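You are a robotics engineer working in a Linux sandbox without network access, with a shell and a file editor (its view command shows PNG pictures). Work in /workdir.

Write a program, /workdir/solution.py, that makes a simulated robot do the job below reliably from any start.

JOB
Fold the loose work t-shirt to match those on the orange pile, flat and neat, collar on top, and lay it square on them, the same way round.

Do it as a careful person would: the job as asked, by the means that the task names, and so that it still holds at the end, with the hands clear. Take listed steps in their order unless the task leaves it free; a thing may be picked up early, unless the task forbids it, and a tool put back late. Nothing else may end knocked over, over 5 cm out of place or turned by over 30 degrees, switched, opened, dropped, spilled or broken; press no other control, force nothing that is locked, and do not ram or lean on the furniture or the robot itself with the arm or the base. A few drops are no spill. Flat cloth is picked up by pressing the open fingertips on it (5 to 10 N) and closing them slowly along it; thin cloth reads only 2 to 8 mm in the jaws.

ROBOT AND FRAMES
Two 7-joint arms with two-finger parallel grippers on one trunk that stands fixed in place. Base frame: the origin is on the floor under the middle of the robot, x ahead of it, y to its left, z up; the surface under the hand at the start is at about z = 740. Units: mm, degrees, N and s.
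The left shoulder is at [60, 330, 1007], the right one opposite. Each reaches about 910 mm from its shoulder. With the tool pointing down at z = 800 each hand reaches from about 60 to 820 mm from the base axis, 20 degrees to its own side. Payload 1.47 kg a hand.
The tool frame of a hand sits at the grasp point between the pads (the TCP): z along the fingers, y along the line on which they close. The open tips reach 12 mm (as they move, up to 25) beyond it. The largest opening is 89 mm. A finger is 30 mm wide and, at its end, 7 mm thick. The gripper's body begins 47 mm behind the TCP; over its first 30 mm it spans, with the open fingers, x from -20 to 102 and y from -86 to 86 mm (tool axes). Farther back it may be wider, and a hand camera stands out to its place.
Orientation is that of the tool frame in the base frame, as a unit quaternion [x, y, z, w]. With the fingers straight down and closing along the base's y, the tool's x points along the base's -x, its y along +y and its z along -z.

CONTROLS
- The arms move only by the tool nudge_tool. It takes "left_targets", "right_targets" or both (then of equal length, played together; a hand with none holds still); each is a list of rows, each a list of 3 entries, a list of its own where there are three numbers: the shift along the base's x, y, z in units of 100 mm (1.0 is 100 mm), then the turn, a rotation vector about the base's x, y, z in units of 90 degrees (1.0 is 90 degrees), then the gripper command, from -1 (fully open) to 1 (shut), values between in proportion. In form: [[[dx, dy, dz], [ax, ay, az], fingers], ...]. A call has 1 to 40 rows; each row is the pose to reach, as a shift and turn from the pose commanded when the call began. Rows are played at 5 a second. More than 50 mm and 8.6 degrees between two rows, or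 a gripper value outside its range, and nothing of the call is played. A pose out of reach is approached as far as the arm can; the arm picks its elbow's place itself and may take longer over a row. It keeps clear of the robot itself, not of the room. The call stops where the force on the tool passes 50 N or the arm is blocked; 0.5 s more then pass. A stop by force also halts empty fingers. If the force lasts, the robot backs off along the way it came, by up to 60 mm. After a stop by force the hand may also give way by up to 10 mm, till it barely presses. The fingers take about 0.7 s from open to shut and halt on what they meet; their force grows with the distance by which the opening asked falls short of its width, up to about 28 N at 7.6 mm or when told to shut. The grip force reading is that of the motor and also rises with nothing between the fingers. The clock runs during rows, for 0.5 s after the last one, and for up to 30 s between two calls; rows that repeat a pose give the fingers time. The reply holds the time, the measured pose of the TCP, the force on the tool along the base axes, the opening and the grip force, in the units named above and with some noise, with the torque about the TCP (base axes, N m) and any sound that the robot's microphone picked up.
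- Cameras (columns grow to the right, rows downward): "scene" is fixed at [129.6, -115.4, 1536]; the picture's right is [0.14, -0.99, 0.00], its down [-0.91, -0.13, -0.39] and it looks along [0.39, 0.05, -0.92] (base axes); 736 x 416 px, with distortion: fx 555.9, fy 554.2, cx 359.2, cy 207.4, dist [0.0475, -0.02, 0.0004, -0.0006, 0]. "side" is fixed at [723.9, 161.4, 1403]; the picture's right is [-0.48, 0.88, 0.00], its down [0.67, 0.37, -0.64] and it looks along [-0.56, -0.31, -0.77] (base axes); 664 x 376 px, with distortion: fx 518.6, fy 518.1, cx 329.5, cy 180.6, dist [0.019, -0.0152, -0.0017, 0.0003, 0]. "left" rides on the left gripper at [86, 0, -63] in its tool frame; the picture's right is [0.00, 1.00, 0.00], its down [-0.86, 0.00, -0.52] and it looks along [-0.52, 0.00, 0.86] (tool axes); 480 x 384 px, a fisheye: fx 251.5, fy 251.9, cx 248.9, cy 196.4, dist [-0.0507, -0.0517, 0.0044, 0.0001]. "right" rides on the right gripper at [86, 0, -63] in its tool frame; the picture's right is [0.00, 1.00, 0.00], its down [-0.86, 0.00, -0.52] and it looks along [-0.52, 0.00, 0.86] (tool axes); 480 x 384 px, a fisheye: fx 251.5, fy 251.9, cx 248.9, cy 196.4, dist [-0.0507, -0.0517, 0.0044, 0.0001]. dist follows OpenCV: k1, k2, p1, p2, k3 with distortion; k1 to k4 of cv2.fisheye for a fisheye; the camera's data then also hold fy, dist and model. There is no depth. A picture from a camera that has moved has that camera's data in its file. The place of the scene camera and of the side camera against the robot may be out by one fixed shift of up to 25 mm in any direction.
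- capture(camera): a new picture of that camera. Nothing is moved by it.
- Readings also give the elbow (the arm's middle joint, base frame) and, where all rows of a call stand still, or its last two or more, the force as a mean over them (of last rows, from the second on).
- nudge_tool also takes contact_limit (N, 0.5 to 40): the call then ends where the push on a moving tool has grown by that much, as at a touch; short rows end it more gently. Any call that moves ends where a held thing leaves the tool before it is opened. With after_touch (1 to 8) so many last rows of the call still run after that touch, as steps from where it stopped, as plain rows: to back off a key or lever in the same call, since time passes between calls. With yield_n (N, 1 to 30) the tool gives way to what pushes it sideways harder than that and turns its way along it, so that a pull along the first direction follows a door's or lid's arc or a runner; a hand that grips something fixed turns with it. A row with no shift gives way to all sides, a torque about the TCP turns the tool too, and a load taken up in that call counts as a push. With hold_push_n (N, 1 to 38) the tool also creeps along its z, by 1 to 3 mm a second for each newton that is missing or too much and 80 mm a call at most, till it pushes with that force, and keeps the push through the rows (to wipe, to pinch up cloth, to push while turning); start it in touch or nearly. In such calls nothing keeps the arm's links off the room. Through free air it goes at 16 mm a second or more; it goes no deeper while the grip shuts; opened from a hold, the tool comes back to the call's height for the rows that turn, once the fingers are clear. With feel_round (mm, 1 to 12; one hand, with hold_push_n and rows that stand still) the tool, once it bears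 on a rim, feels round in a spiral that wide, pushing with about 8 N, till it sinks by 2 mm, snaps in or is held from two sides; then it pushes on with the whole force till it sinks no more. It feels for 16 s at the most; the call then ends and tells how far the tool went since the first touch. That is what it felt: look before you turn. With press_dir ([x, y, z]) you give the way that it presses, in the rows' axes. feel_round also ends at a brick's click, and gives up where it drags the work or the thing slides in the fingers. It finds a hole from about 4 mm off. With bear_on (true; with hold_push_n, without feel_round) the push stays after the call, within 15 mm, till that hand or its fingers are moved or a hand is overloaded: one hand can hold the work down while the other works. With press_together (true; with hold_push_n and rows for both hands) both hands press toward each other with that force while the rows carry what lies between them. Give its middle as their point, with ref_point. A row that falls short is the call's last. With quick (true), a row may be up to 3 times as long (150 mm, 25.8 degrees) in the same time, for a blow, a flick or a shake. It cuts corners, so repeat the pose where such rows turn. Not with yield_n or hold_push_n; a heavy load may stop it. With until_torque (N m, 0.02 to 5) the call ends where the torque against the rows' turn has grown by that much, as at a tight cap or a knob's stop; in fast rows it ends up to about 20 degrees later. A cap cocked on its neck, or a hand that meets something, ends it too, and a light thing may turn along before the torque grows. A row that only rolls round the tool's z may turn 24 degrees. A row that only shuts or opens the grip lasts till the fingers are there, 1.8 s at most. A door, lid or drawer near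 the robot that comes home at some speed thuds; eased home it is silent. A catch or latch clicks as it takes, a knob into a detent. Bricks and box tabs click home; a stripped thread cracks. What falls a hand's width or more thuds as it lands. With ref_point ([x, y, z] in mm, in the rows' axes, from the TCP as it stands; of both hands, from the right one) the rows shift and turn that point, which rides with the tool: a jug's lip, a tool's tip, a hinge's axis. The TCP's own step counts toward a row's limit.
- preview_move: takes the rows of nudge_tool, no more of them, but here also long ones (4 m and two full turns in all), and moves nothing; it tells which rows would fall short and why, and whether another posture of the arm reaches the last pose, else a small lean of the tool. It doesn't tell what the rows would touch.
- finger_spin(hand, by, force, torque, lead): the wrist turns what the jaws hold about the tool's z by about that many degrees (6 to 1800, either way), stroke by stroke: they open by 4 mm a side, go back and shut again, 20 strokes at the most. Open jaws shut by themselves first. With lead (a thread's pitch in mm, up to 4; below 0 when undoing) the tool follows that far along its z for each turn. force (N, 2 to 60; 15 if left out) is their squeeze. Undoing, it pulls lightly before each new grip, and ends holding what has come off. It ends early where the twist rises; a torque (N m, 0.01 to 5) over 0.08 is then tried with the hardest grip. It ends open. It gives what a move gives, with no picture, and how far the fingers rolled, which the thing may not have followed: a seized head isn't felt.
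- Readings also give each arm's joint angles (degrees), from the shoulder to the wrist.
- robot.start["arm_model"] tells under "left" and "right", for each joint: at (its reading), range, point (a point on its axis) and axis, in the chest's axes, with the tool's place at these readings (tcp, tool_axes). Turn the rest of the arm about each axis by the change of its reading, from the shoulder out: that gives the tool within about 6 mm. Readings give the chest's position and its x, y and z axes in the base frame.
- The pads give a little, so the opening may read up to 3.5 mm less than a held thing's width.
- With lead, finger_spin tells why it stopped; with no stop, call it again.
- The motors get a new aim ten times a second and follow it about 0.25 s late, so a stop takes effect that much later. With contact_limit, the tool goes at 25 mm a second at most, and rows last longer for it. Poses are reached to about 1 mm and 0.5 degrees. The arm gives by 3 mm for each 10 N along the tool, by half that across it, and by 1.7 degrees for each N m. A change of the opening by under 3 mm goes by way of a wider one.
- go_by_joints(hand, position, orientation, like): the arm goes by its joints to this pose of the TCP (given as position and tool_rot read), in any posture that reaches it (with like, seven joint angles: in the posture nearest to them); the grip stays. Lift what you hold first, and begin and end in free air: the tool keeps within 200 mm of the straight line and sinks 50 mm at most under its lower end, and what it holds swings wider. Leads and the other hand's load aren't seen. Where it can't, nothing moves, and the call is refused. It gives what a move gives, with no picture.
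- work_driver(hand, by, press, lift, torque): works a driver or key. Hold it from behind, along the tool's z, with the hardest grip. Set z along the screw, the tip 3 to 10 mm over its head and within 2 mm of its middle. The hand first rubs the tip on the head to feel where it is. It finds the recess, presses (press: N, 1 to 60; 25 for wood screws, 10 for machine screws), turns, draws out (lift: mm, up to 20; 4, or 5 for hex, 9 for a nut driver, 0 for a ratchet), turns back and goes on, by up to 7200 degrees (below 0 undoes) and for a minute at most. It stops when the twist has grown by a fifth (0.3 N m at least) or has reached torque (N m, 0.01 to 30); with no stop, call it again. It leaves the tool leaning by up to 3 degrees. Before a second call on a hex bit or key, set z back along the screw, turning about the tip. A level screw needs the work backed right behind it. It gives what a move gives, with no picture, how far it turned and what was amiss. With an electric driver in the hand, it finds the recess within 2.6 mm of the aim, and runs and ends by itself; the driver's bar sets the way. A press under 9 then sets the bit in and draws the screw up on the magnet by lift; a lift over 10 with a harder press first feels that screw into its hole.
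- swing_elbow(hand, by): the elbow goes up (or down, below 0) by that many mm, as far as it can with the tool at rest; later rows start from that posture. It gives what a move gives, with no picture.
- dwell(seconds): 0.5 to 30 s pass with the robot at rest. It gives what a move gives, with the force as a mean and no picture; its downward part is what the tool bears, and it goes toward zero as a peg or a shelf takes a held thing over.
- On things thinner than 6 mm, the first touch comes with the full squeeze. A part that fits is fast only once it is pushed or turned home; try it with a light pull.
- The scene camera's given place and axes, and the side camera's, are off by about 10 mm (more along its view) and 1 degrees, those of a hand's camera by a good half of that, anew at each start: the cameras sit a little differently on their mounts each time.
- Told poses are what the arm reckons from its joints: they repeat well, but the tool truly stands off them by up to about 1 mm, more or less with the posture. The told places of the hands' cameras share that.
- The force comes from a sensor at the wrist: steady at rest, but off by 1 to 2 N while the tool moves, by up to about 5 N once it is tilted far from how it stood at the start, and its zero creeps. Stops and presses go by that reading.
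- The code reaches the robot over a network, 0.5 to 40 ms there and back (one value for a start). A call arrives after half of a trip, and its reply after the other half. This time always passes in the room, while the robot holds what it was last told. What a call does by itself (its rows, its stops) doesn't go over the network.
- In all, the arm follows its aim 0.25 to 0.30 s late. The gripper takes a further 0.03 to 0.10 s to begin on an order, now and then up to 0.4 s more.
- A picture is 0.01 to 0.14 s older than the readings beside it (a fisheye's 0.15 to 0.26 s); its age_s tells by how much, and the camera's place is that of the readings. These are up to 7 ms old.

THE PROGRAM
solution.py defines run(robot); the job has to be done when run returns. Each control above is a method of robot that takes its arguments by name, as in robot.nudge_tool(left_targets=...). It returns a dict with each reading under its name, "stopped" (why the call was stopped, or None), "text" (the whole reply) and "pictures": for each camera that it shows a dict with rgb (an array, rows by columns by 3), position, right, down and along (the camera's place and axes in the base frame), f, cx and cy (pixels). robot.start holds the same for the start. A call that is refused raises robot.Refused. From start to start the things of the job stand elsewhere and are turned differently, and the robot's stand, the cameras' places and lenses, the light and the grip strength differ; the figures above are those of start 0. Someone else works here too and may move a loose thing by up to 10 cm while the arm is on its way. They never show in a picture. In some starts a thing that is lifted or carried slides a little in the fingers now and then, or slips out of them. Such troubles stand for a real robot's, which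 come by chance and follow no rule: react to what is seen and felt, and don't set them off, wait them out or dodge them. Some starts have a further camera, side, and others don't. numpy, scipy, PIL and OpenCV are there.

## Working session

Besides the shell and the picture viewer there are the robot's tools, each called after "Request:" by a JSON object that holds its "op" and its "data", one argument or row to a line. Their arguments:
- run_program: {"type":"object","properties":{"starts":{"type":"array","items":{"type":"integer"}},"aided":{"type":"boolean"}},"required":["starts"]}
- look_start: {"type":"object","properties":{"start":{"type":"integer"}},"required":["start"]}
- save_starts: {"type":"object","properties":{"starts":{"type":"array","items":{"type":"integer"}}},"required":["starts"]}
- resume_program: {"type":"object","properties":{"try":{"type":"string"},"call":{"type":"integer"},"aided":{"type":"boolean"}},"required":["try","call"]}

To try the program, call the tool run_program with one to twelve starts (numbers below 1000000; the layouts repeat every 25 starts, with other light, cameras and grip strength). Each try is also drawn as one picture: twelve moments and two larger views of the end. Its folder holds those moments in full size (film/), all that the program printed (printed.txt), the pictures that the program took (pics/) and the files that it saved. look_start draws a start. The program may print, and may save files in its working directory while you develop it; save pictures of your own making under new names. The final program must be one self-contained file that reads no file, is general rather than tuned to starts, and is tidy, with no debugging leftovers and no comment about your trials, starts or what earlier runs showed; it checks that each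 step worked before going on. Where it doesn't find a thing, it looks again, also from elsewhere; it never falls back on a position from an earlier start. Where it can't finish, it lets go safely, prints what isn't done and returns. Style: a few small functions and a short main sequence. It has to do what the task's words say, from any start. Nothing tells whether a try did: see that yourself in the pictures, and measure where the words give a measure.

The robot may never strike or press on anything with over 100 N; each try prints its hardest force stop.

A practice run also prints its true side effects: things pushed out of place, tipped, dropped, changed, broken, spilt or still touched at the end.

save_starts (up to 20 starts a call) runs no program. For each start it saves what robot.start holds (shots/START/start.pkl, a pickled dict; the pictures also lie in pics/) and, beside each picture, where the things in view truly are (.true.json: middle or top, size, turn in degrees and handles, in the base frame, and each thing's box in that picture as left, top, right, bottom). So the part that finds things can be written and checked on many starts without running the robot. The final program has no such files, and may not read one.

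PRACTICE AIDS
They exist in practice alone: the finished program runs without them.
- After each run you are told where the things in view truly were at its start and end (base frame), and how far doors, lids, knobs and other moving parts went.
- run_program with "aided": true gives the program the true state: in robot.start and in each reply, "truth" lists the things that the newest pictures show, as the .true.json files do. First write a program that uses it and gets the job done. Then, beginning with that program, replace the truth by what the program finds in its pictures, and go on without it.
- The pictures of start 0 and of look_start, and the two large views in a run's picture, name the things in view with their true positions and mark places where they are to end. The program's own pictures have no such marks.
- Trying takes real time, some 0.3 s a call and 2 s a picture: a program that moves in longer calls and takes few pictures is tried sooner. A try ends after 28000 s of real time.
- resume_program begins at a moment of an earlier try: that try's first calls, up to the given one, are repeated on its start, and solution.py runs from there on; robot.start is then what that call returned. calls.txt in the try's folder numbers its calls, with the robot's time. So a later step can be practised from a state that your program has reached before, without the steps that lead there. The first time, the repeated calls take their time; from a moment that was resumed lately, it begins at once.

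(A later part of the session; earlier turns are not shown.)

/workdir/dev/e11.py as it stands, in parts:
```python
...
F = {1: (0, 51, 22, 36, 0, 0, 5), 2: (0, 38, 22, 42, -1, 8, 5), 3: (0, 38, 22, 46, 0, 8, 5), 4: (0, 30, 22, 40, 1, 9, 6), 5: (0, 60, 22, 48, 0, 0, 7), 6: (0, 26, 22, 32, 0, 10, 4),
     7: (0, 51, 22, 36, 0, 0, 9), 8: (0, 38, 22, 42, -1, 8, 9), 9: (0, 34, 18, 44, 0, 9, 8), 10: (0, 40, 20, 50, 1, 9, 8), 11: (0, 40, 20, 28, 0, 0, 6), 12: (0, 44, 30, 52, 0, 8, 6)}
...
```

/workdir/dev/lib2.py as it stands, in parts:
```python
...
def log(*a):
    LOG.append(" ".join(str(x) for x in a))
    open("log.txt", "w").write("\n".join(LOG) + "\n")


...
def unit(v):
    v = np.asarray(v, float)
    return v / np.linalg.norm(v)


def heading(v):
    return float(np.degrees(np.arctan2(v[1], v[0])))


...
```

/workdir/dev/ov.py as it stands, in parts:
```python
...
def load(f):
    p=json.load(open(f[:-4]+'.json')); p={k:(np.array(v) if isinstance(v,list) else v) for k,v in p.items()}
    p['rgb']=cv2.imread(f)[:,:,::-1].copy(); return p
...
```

View /workdir/dev/m.png

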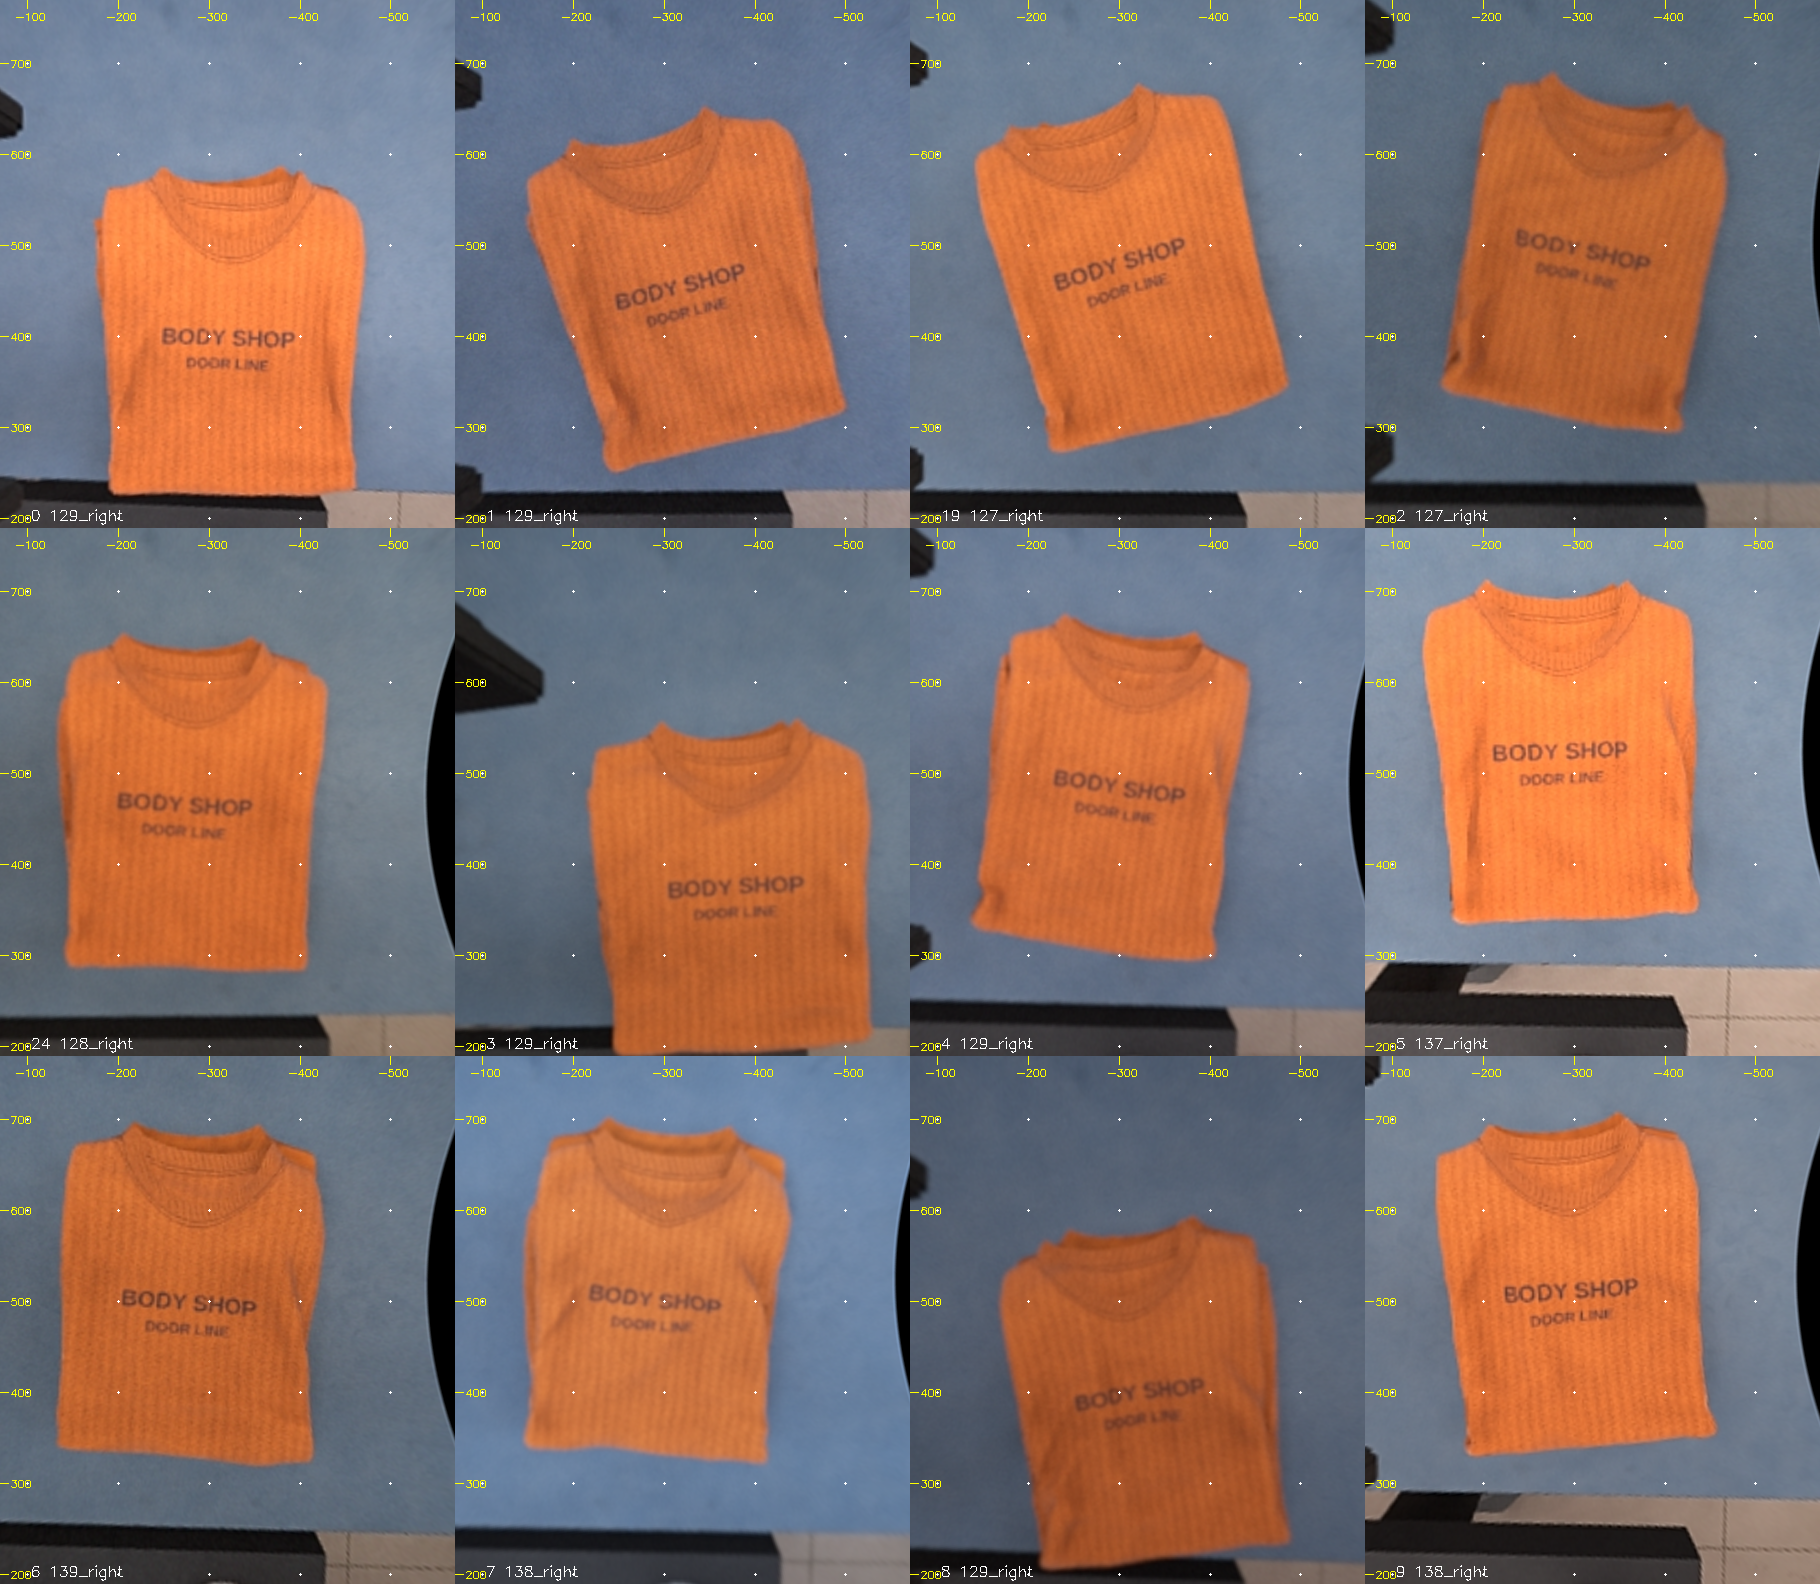

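```bash
cd /workdir; python - <<'E'
import sys,glob,json,ast,numpy as np
exec(open('dev/lib2.py').read())
for s in range(25):
    d=json.load(open(f'shots/{s}/pics/000_scene.true.json')); ts=d if isinstance(d,list) else d.get('things',[])
    t=[x for x in ts if 'loose' in x['name']][0]
    HL,HR,SR,SL=[np.array(c[:2],float) for c in t['own_corners']]; N=np.array(t['neck'][:2],float)
    eu=unit(SL-SR); ev=np.array([-eu[1],eu[0]]); F=lambda p:np.round([(p-N)@eu,(p-N)@ev]).tolist()
    if s%3==0: print(s,round(heading(-ev),1),F(HL),F(HR),F(SR),F(SL),[F(np.array(c[:2],float)) for c in t['corners']])
for r in (21,24,26):
  for d in sorted(glob.glob(f'runs/{r:03d}_*')):
    L=open(d+'/log.txt').read().split('\n')
    S=np.mean(ast.literal_eval([l for l in L if l.startswith('strip seen')][0][11:]),0)
    n=[l for l in L if l.startswith('neck from')][0].split()[3:]
    if r==26: print(d,S.round(),np.round([float(x) for x in n]), round(S[3]-float(n[0])))
E
python dev/ov.py 24 3 1.5 748 200 850 -400 520 left:1 left:2; cp dev/m.png dev/m1.png; python - <<'E'
import cv2
im=cv2.imread('/workdir/dev/m1.png'); print(im.shape); cv2.imwrite('/workdir/dev/m.png',im[:433*4])
E
```

```text
0 0.2 [331.0, 189.0] [-134.0, 23.0] [-361.0, 132.0] [362.0, 132.0] [[245.0, 417.0], [-296.0, 285.0], [-361.0, 132.0], [381.0, 151.0]]
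3 7.3 [332.0, 188.0] [-133.0, 22.0] [-361.0, 131.0] [363.0, 131.0] [[245.0, 416.0], [-296.0, 285.0], [-361.0, 131.0], [380.0, 151.0]]
6 8.3 [331.0, 189.0] [-134.0, 23.0] [-362.0, 131.0] [362.0, 131.0] [[245.0, 417.0], [-296.0, 286.0], [-362.0, 131.0], [380.0, 152.0]]
9 0.2 [331.0, 189.0] [-134.0, 23.0] [-362.0, 132.0] [362.0, 132.0] [[245.0, 417.0], [-296.0, 285.0], [-362.0, 132.0], [380.0, 151.0]]
12 -1.0 [331.0, 189.0] [-134.0, 23.0] [-362.0, 132.0] [362.0, 132.0] [[245.0, 417.0], [-296.0, 286.0], [-362.0, 132.0], [379.0, 152.0]]
15 6.3 [331.0, 189.0] [-134.0, 23.0] [-362.0, 132.0] [362.0, 132.0] [[245.0, 418.0], [-296.0, 286.0], [-362.0, 132.0], [380.0, 151.0]]
18 -4.7 [331.0, 189.0] [-134.0, 22.0] [-362.0, 131.0] [362.0, 131.0] [[245.0, 416.0], [-295.0, 285.0], [-362.0, 131.0], [380.0, 151.0]]
21 5.5 [331.0, 188.0] [-135.0, 22.0] [-362.0, 131.0] [362.0, 131.0] [[245.0, 417.0], [-296.0, 286.0], [-362.0, 131.0], [380.0, 150.0]]
24 -4.8 [331.0, 189.0] [-134.0, 22.0] [-362.0, 131.0] [361.0, 131.0] [[244.0, 417.0], [-296.0, 285.0], [-362.0, 131.0], [380.0, 152.0]]
runs/026_start0 [411. 107. -91. 700. 275.  -0.] [517.   1.] 183
runs/026_start1 [413. 103. -93. 701. 273.  -0.] [516.  -7.] 185
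runs/026_start19 [416. 101. -91. 683. 269.   2.] [522. -13.] 162
runs/026_start2 [408. 105. -91. 716. 276.   1.] [515.  -3.] 201
runs/026_start24 [406. 102. -92. 692. 263.   0.] [515.  -5.] 177
runs/026_start3 [414.  95. -92. 701. 280.   1.] [532.  13.] 169
runs/026_start4 [404.  97. -92. 687. 273.  -1.] [506.   3.] 181
runs/026_start5 [412.  97. -92. 701. 271.   1.] [522. -18.] 179
runs/026_start6 [416.  95. -91. 680. 274.   0.] [514.   2.] 166
runs/026_start7 [412. 102. -91. 709. 277.   0.] [511.  -5.] 198
runs/026_start8 [413.  96. -91. 690. 274.   1.] [521. -14.] 168
runs/026_start9 [412. 100. -91. 701. 273.  -0.] [514.   1.] 187
(3472, 1842, 3)
```

View /workdir/dev/m.png

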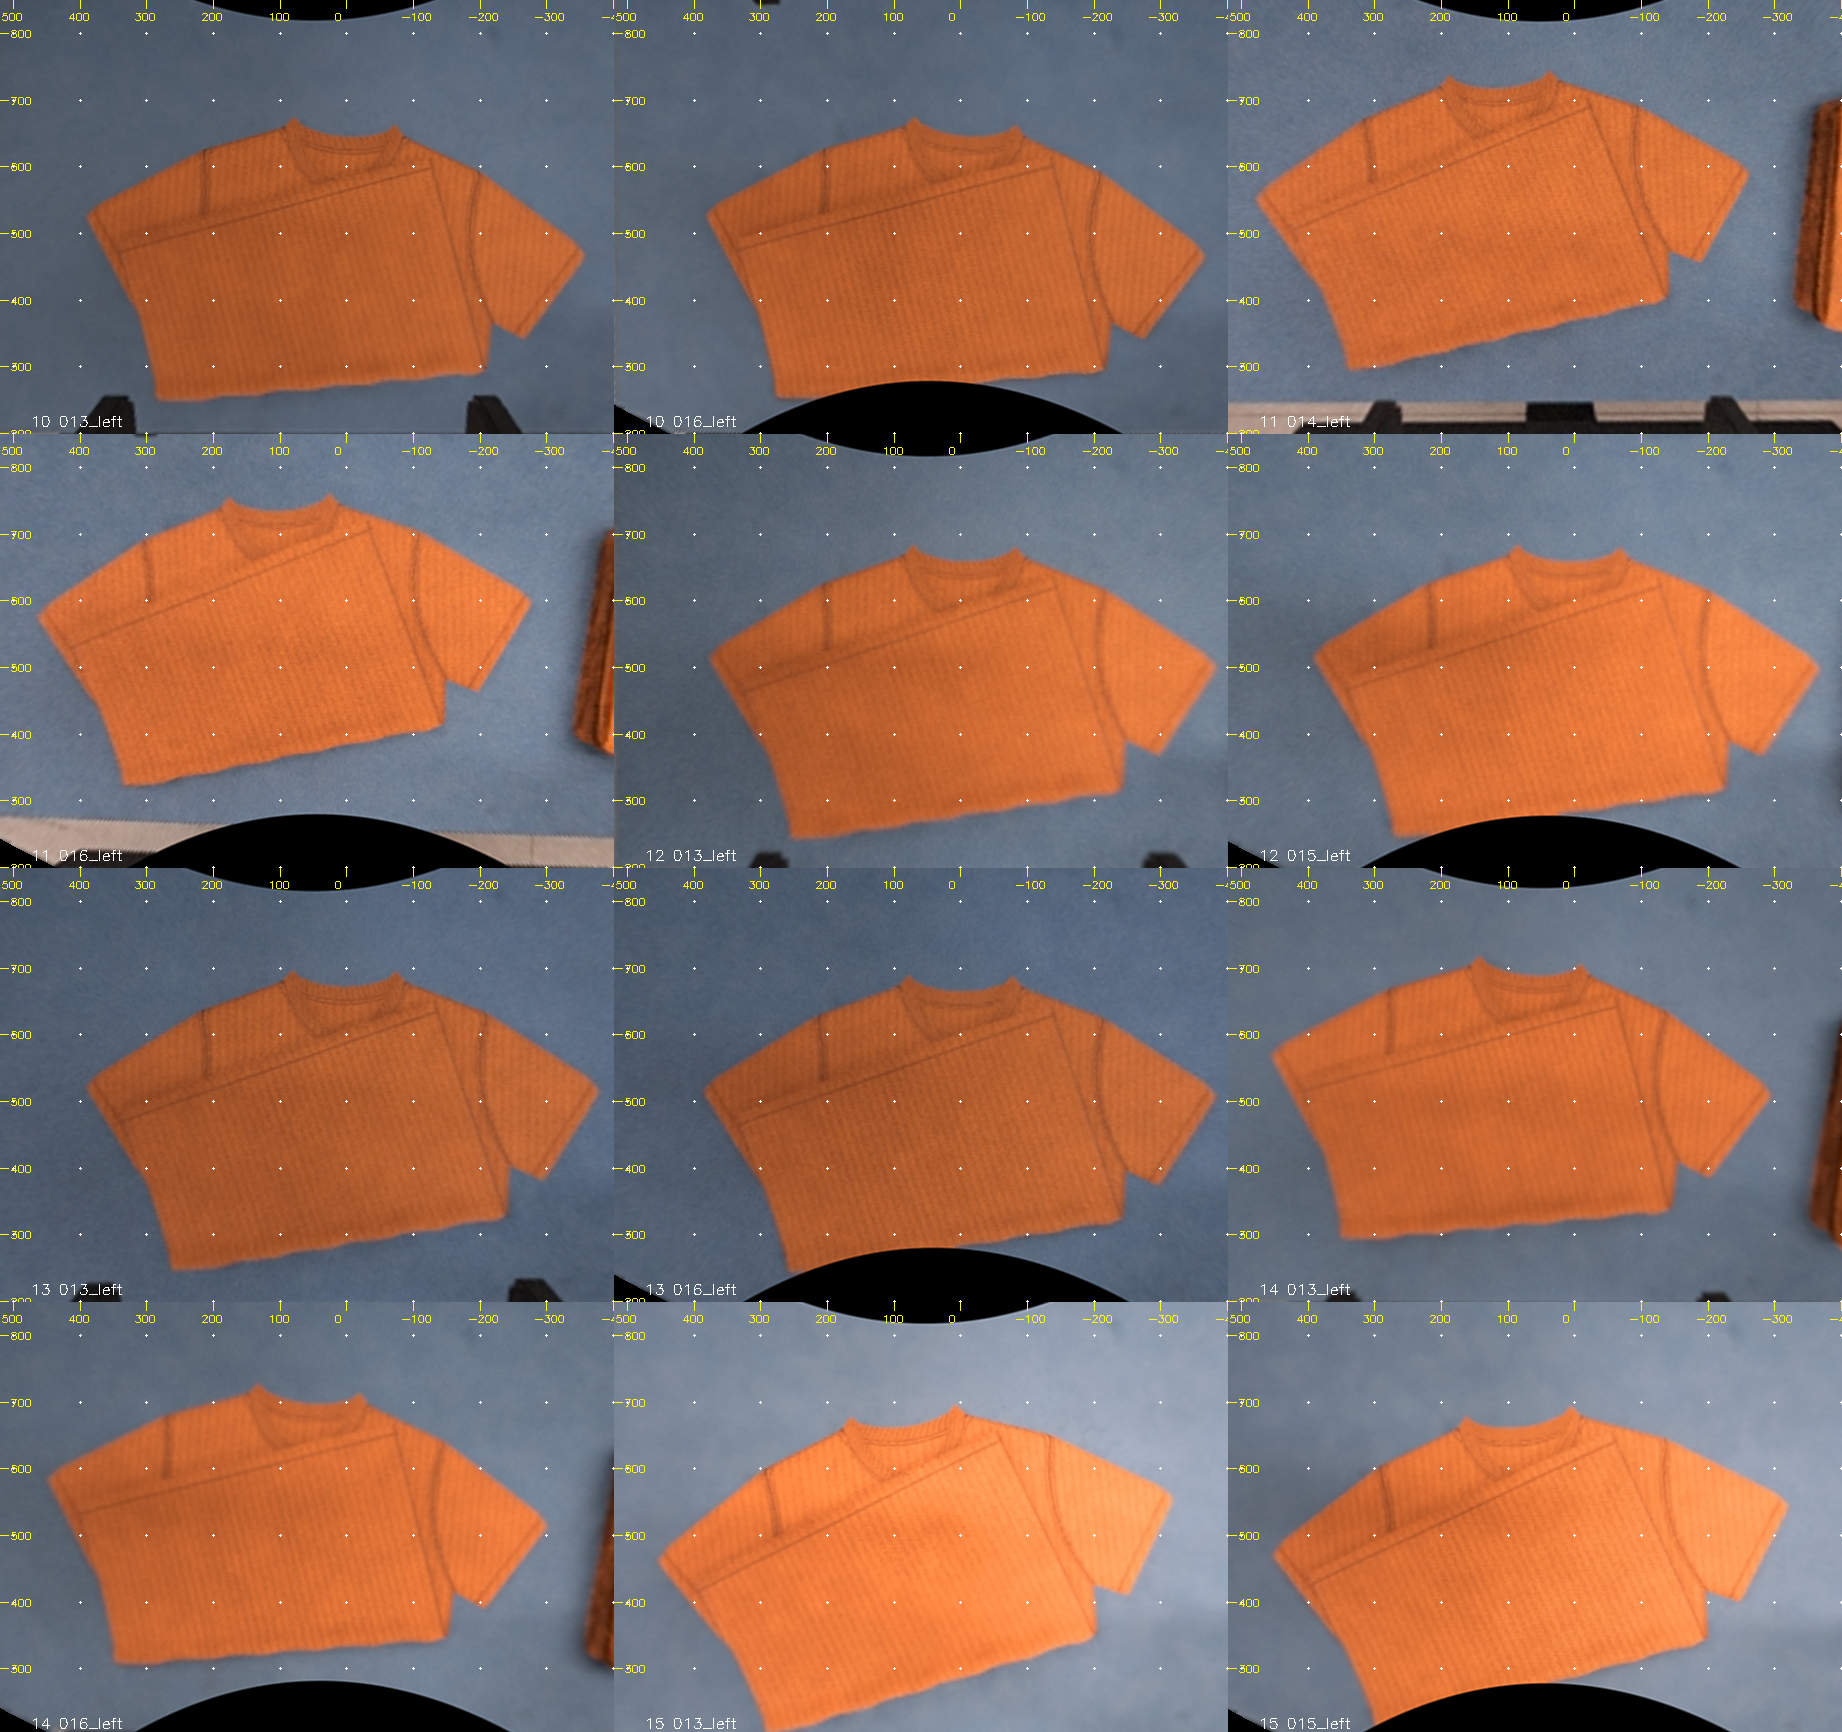

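```bash
cd /workdir; ls; ls dev runs | head -150; cat dev/lib2.py
```

```text
__pycache__
dev
pics
runs
shots
solution.py
start0
dev:
e10.py
e11.py
e12.py
e3.py
e4.py
e5.py
e6.py
e7.py
e8.py
e9.py
kin.py
lay.py
lib0.py
lib1.py
lib2.py
m.png
m1.png
mont.py
o.png
o1.py
o2.png
ov.py
piles.json
pk.py
q.sh
rel.py
see.py
sheet.py
sheet_right.png
sheet_scene.png
tab.py

runs:
002_start1
004_start0
005_start0
006_start0
006_start16
007_start0
007_start16
007_start17
007_start2
008_start0
008_start1
008_start11
008_start2
008_start22
008_start3
008_start4
008_start5
008_start6
008_start7
008_start8
008_start9
009_start10
009_start12
009_start13
009_start14
009_start15
009_start16
009_start17
009_start18
009_start19
009_start20
009_start21
009_start23
010_start0
010_start19
010_start22
010_start23
010_start24
010_start3
010_start5
010_start6
011_start0
011_start1
011_start19
011_start2
011_start22
011_start3
011_start4
011_start5
011_start6
011_start7
011_start8
011_start9
012_start0
012_start3
012_start5
013_start0
013_start1
013_start10
013_start13
013_start15
013_start17
013_start19
013_start21
013_start22
013_start3
013_start4
013_start5
014_start0
014_start1
014_start11
014_start16
014_start19
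014_start2
014_start22
014_start3
014_start4
014_start5
014_start6
014_start7
015_start0
015_start1
015_start11
015_start16
015_start19
015_start22
015_start4
015_start6
016_start0
016_start1
016_start11
016_start16
016_start19
016_start2
016_start22
016_start3
016_start4
016_start5
016_start6
016_start7
017_start0
017_start11
017_start22
017_start23
017_start6
017_start8
018_start0
018_start22
018_start23
018_start6
019_start0
019_start1
019_start11
019_start2
019_start22
019_start23
import time
import traceback
import numpy as np
import cv2
from scipy.spatial.transform import Rotation as Rot

HANDS = ("left", "right")
SIDE = {"left": 1, "right": -1}
SHOULDER = {"left": np.array([60.0, 330, 1007]), "right": np.array([60.0, -330, 1007])}
DOWN = Rot.from_quat([0, 1, 0, 0])
TIP = 25.0
TABLE = 741.0
T0 = time.time()
LOG = []


class Trouble(Exception):
    pass


def log(*a):
    LOG.append(" ".join(str(x) for x in a))
    open("log.txt", "w").write("\n".join(LOG) + "\n")


def truth(r, tag):
    for t in r.get("truth") or []:
        log("TRUTH", tag, {k: v for k, v in t.items() if k in ("name", "centre", "yaw", "corners", "own_corners", "neck", "top_z")})


def brief(r, tag=""):
    I = lambda v: [int(round(x)) for x in v]
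    log(tag, "t=%.1f wall=%.0f" % (r["clock"], time.time() - T0), r["stopped"] or "", *[f"| {h[0]} p={I(r[h+'_position'])} F={r[h+'_contact_force']} w={r[h+'_gripper_width']} g={r[h+'_finger_force']} q={I(r[h+'_joint angles'])}" for h in HANDS])


def unit(v):
    v = np.asarray(v, float)
    return v / np.linalg.norm(v)


def heading(v):
    return float(np.degrees(np.arctan2(v[1], v[0])))


def along(deg):
    return np.array([np.cos(np.radians(deg)), np.sin(np.radians(deg))])


def pose(xy, z, yaw, lean=(0, 0)):
    """Fingertip place, turn about the vertical, and the lean of the fingers (degrees toward x and y)."""
    return np.array([xy[0], xy[1], z, yaw, lean[0], lean[1]], float)


def up(p, dz):
    return p + [0, 0, dz, 0, 0, 0]


def tool_frame(p):
    rot = Rot.from_rotvec([p[5], -p[4], 0], degrees=True) * Rot.from_euler("z", p[3], degrees=True) * DOWN
    return p[:3] - rot.apply([0, 0, TIP]), rot


def stretch(hand, p):
    tcp, rot = tool_frame(p)
    z = rot.apply([0, 0, 1])
    d = tcp - 247 * z - SHOULDER[hand]
    return np.hypot(d @ z, np.linalg.norm(d - (d @ z) * z) - 76)


def reachable(hand, p, way=None, most=625):
    out = unit(p[:2] - SHOULDER[hand][:2])
    way = out if way is None else way * np.sign(way @ out)
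    tries = [p + np.r_[0, 0, 0, 0, a * way] for a in np.arange(0, 80, 1.0)]
    need = np.array([stretch(hand, q) for q in tries])
    return tries[int(np.argmax(need <= most)) if need.min() <= most else int(need.argmin())]


class Arms:
    def __init__(self, robot):
        self.robot = robot
        self.last = robot.start
        fresh = robot.start["clock"] < 0.01
        self.at = {h: self.measured(h, 0 if fresh else 150 * SIDE[h]) for h in HANDS}
        self.gap = {h: (0 if self.width(h) < 12 else self.width(h)) for h in HANDS}

    def width(self, h):
        return self.last[h + "_gripper_width"]

    def frame(self, h):
        return np.array(self.last[h + "_position"], float), Rot.from_quat(self.last[h + "_tool_rot"])

    def measured(self, h, near):
        tcp, rot = self.frame(h)
        z = rot.apply([0, 0, 1])
        lean = z[:2] * np.degrees(np.arccos(np.clip(-z[2], -1, 1))) / max(np.hypot(*z[:2]), 1e-9)
        flat = Rot.from_rotvec([lean[1], -lean[0], 0], degrees=True).inv() * rot * DOWN.inv()
        yaw = flat.as_rotvec(degrees=True)[2]
        tip = tcp + TIP * z
        return pose(tip, tip[2], near + (yaw - near + 180) % 360 - 180, lean)

    def home(self, h, p=None):
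        p = pose((450, 330 * SIDE[h]), 1080, 180 * SIDE[h]) if p is None else p
        tcp, rot = tool_frame(p)
        turn = -SIDE[h] * heading(p[:2] - SHOULDER[h][:2])
        self.last = self.robot.go_by_joints(hand=h, position=tcp.tolist(), orientation=rot.as_quat().tolist(), like=[turn, -10, 0, 105, 0, 85, SIDE[h] * p[3] - 180 + turn])
        self.at[h] = p

    def play(self, paths, gaps=None, **kw):
        n = max(len(p) for p in paths.values())
        for a in range(0, n, 40):
            args, rows = {}, range(a, min(n, a + 40))
            for h, path in paths.items():
                p0, r0 = self.frame(h)
                args[h + "_targets"] = []
                for i in rows:
                    self.at[h] = path[min(i, len(path) - 1)]
                    if gaps and h in gaps:
                        self.gap[h] = gaps[h][min(i, len(gaps[h]) - 1)]
                    p, r = tool_frame(self.at[h])
                    args[h + "_targets"].append([((p - p0) / 100).tolist(), ((r * r0.inv()).as_rotvec(degrees=True) / 90).tolist(), float(np.clip(1 - self.gap[h] / 44.5, -1, 1))])
            self.last = self.robot.nudge_tool(**args, **kw)
            short = [x for x in self.last["text"].split("\n") if "out of reach" in x or "short" in x]
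            if self.last["stopped"] or short or "hold_push_n" in kw:
                for h in paths:
                    self.at[h] = self.measured(h, self.at[h][3])
            if self.last["stopped"] or short:
                log("TROUBLE:", self.last["stopped"], short)
                break
        return self.last

    def move(self, ways, step=40.0, gap=None, ease=0, **kw):
        """Both hands through their waypoints together."""
        ways = {h: np.vstack([self.at[h], w]) for h, w in ways.items()}
        turn = 22.0 if kw.get("quick") else 7.5
        cost = np.zeros(len(next(iter(ways.values()))) - 1)
        for w in ways.values():
            d = np.diff(w, axis=0)
            angle = np.abs(d[:, 3]) + np.linalg.norm(d[:, 4:], axis=1)
            cost = np.maximum(cost, np.maximum(np.linalg.norm(d[:, :3], axis=1) / step, angle / turn))
        s = np.r_[0, np.cumsum(cost + 1e-6)]
        n = int(np.ceil(s[-1])) + ease
        speed = np.minimum(1, np.minimum(np.arange(1, n + 1), np.arange(n, 0, -1)) / (ease + 1))
        t = np.cumsum(speed) / speed.sum() * s[-1]
        paths = {h: np.array([np.interp(t, s, c) for c in w.T]).T for h, w in ways.items()}
        gaps = None if gap is None else {h: [gap] for h in ways}
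        return self.play(paths, gaps, **kw)

    def shot(self, cam):
        self.seen = self.robot.capture(camera=cam)
        return self.seen["pictures"][cam]


def both(*ps):
    return {h: [p[h] for p in ps] for h in HANDS}


def pinch(A, goals, width=36, force=4.0):
    A.move({h: [reachable(h, up(p, 60), most=642)] for h, p in goals.items()}, step=110, gap=width, quick=True)
    if AIR:
        return brief(A.last, "air pinch")
    A.move({h: [up(p, 1)] for h, p in goals.items()}, step=25)
    gaps = [width] * 2 + list(np.arange(width - 6, 7, -6.0)) + [0]
    brief(A.play({h: [A.at[h]] * len(gaps) for h in goals}, {h: gaps for h in goals}, hold_push_n=force, press_dir=[0, 0, -1]), "pinch")


def let_go(A, hands, width=30, rise=70):
    A.play({h: [A.at[h]] * 2 for h in hands}, {h: [width] for h in hands})
    brief(A.move({h: [reachable(h, up(A.at[h], rise), most=635)] for h in hands}, step=20), "let go")


def run(robot):
    try:
        job(robot)
    except Exception:
        log(traceback.format_exc())
        print("crashed")
```

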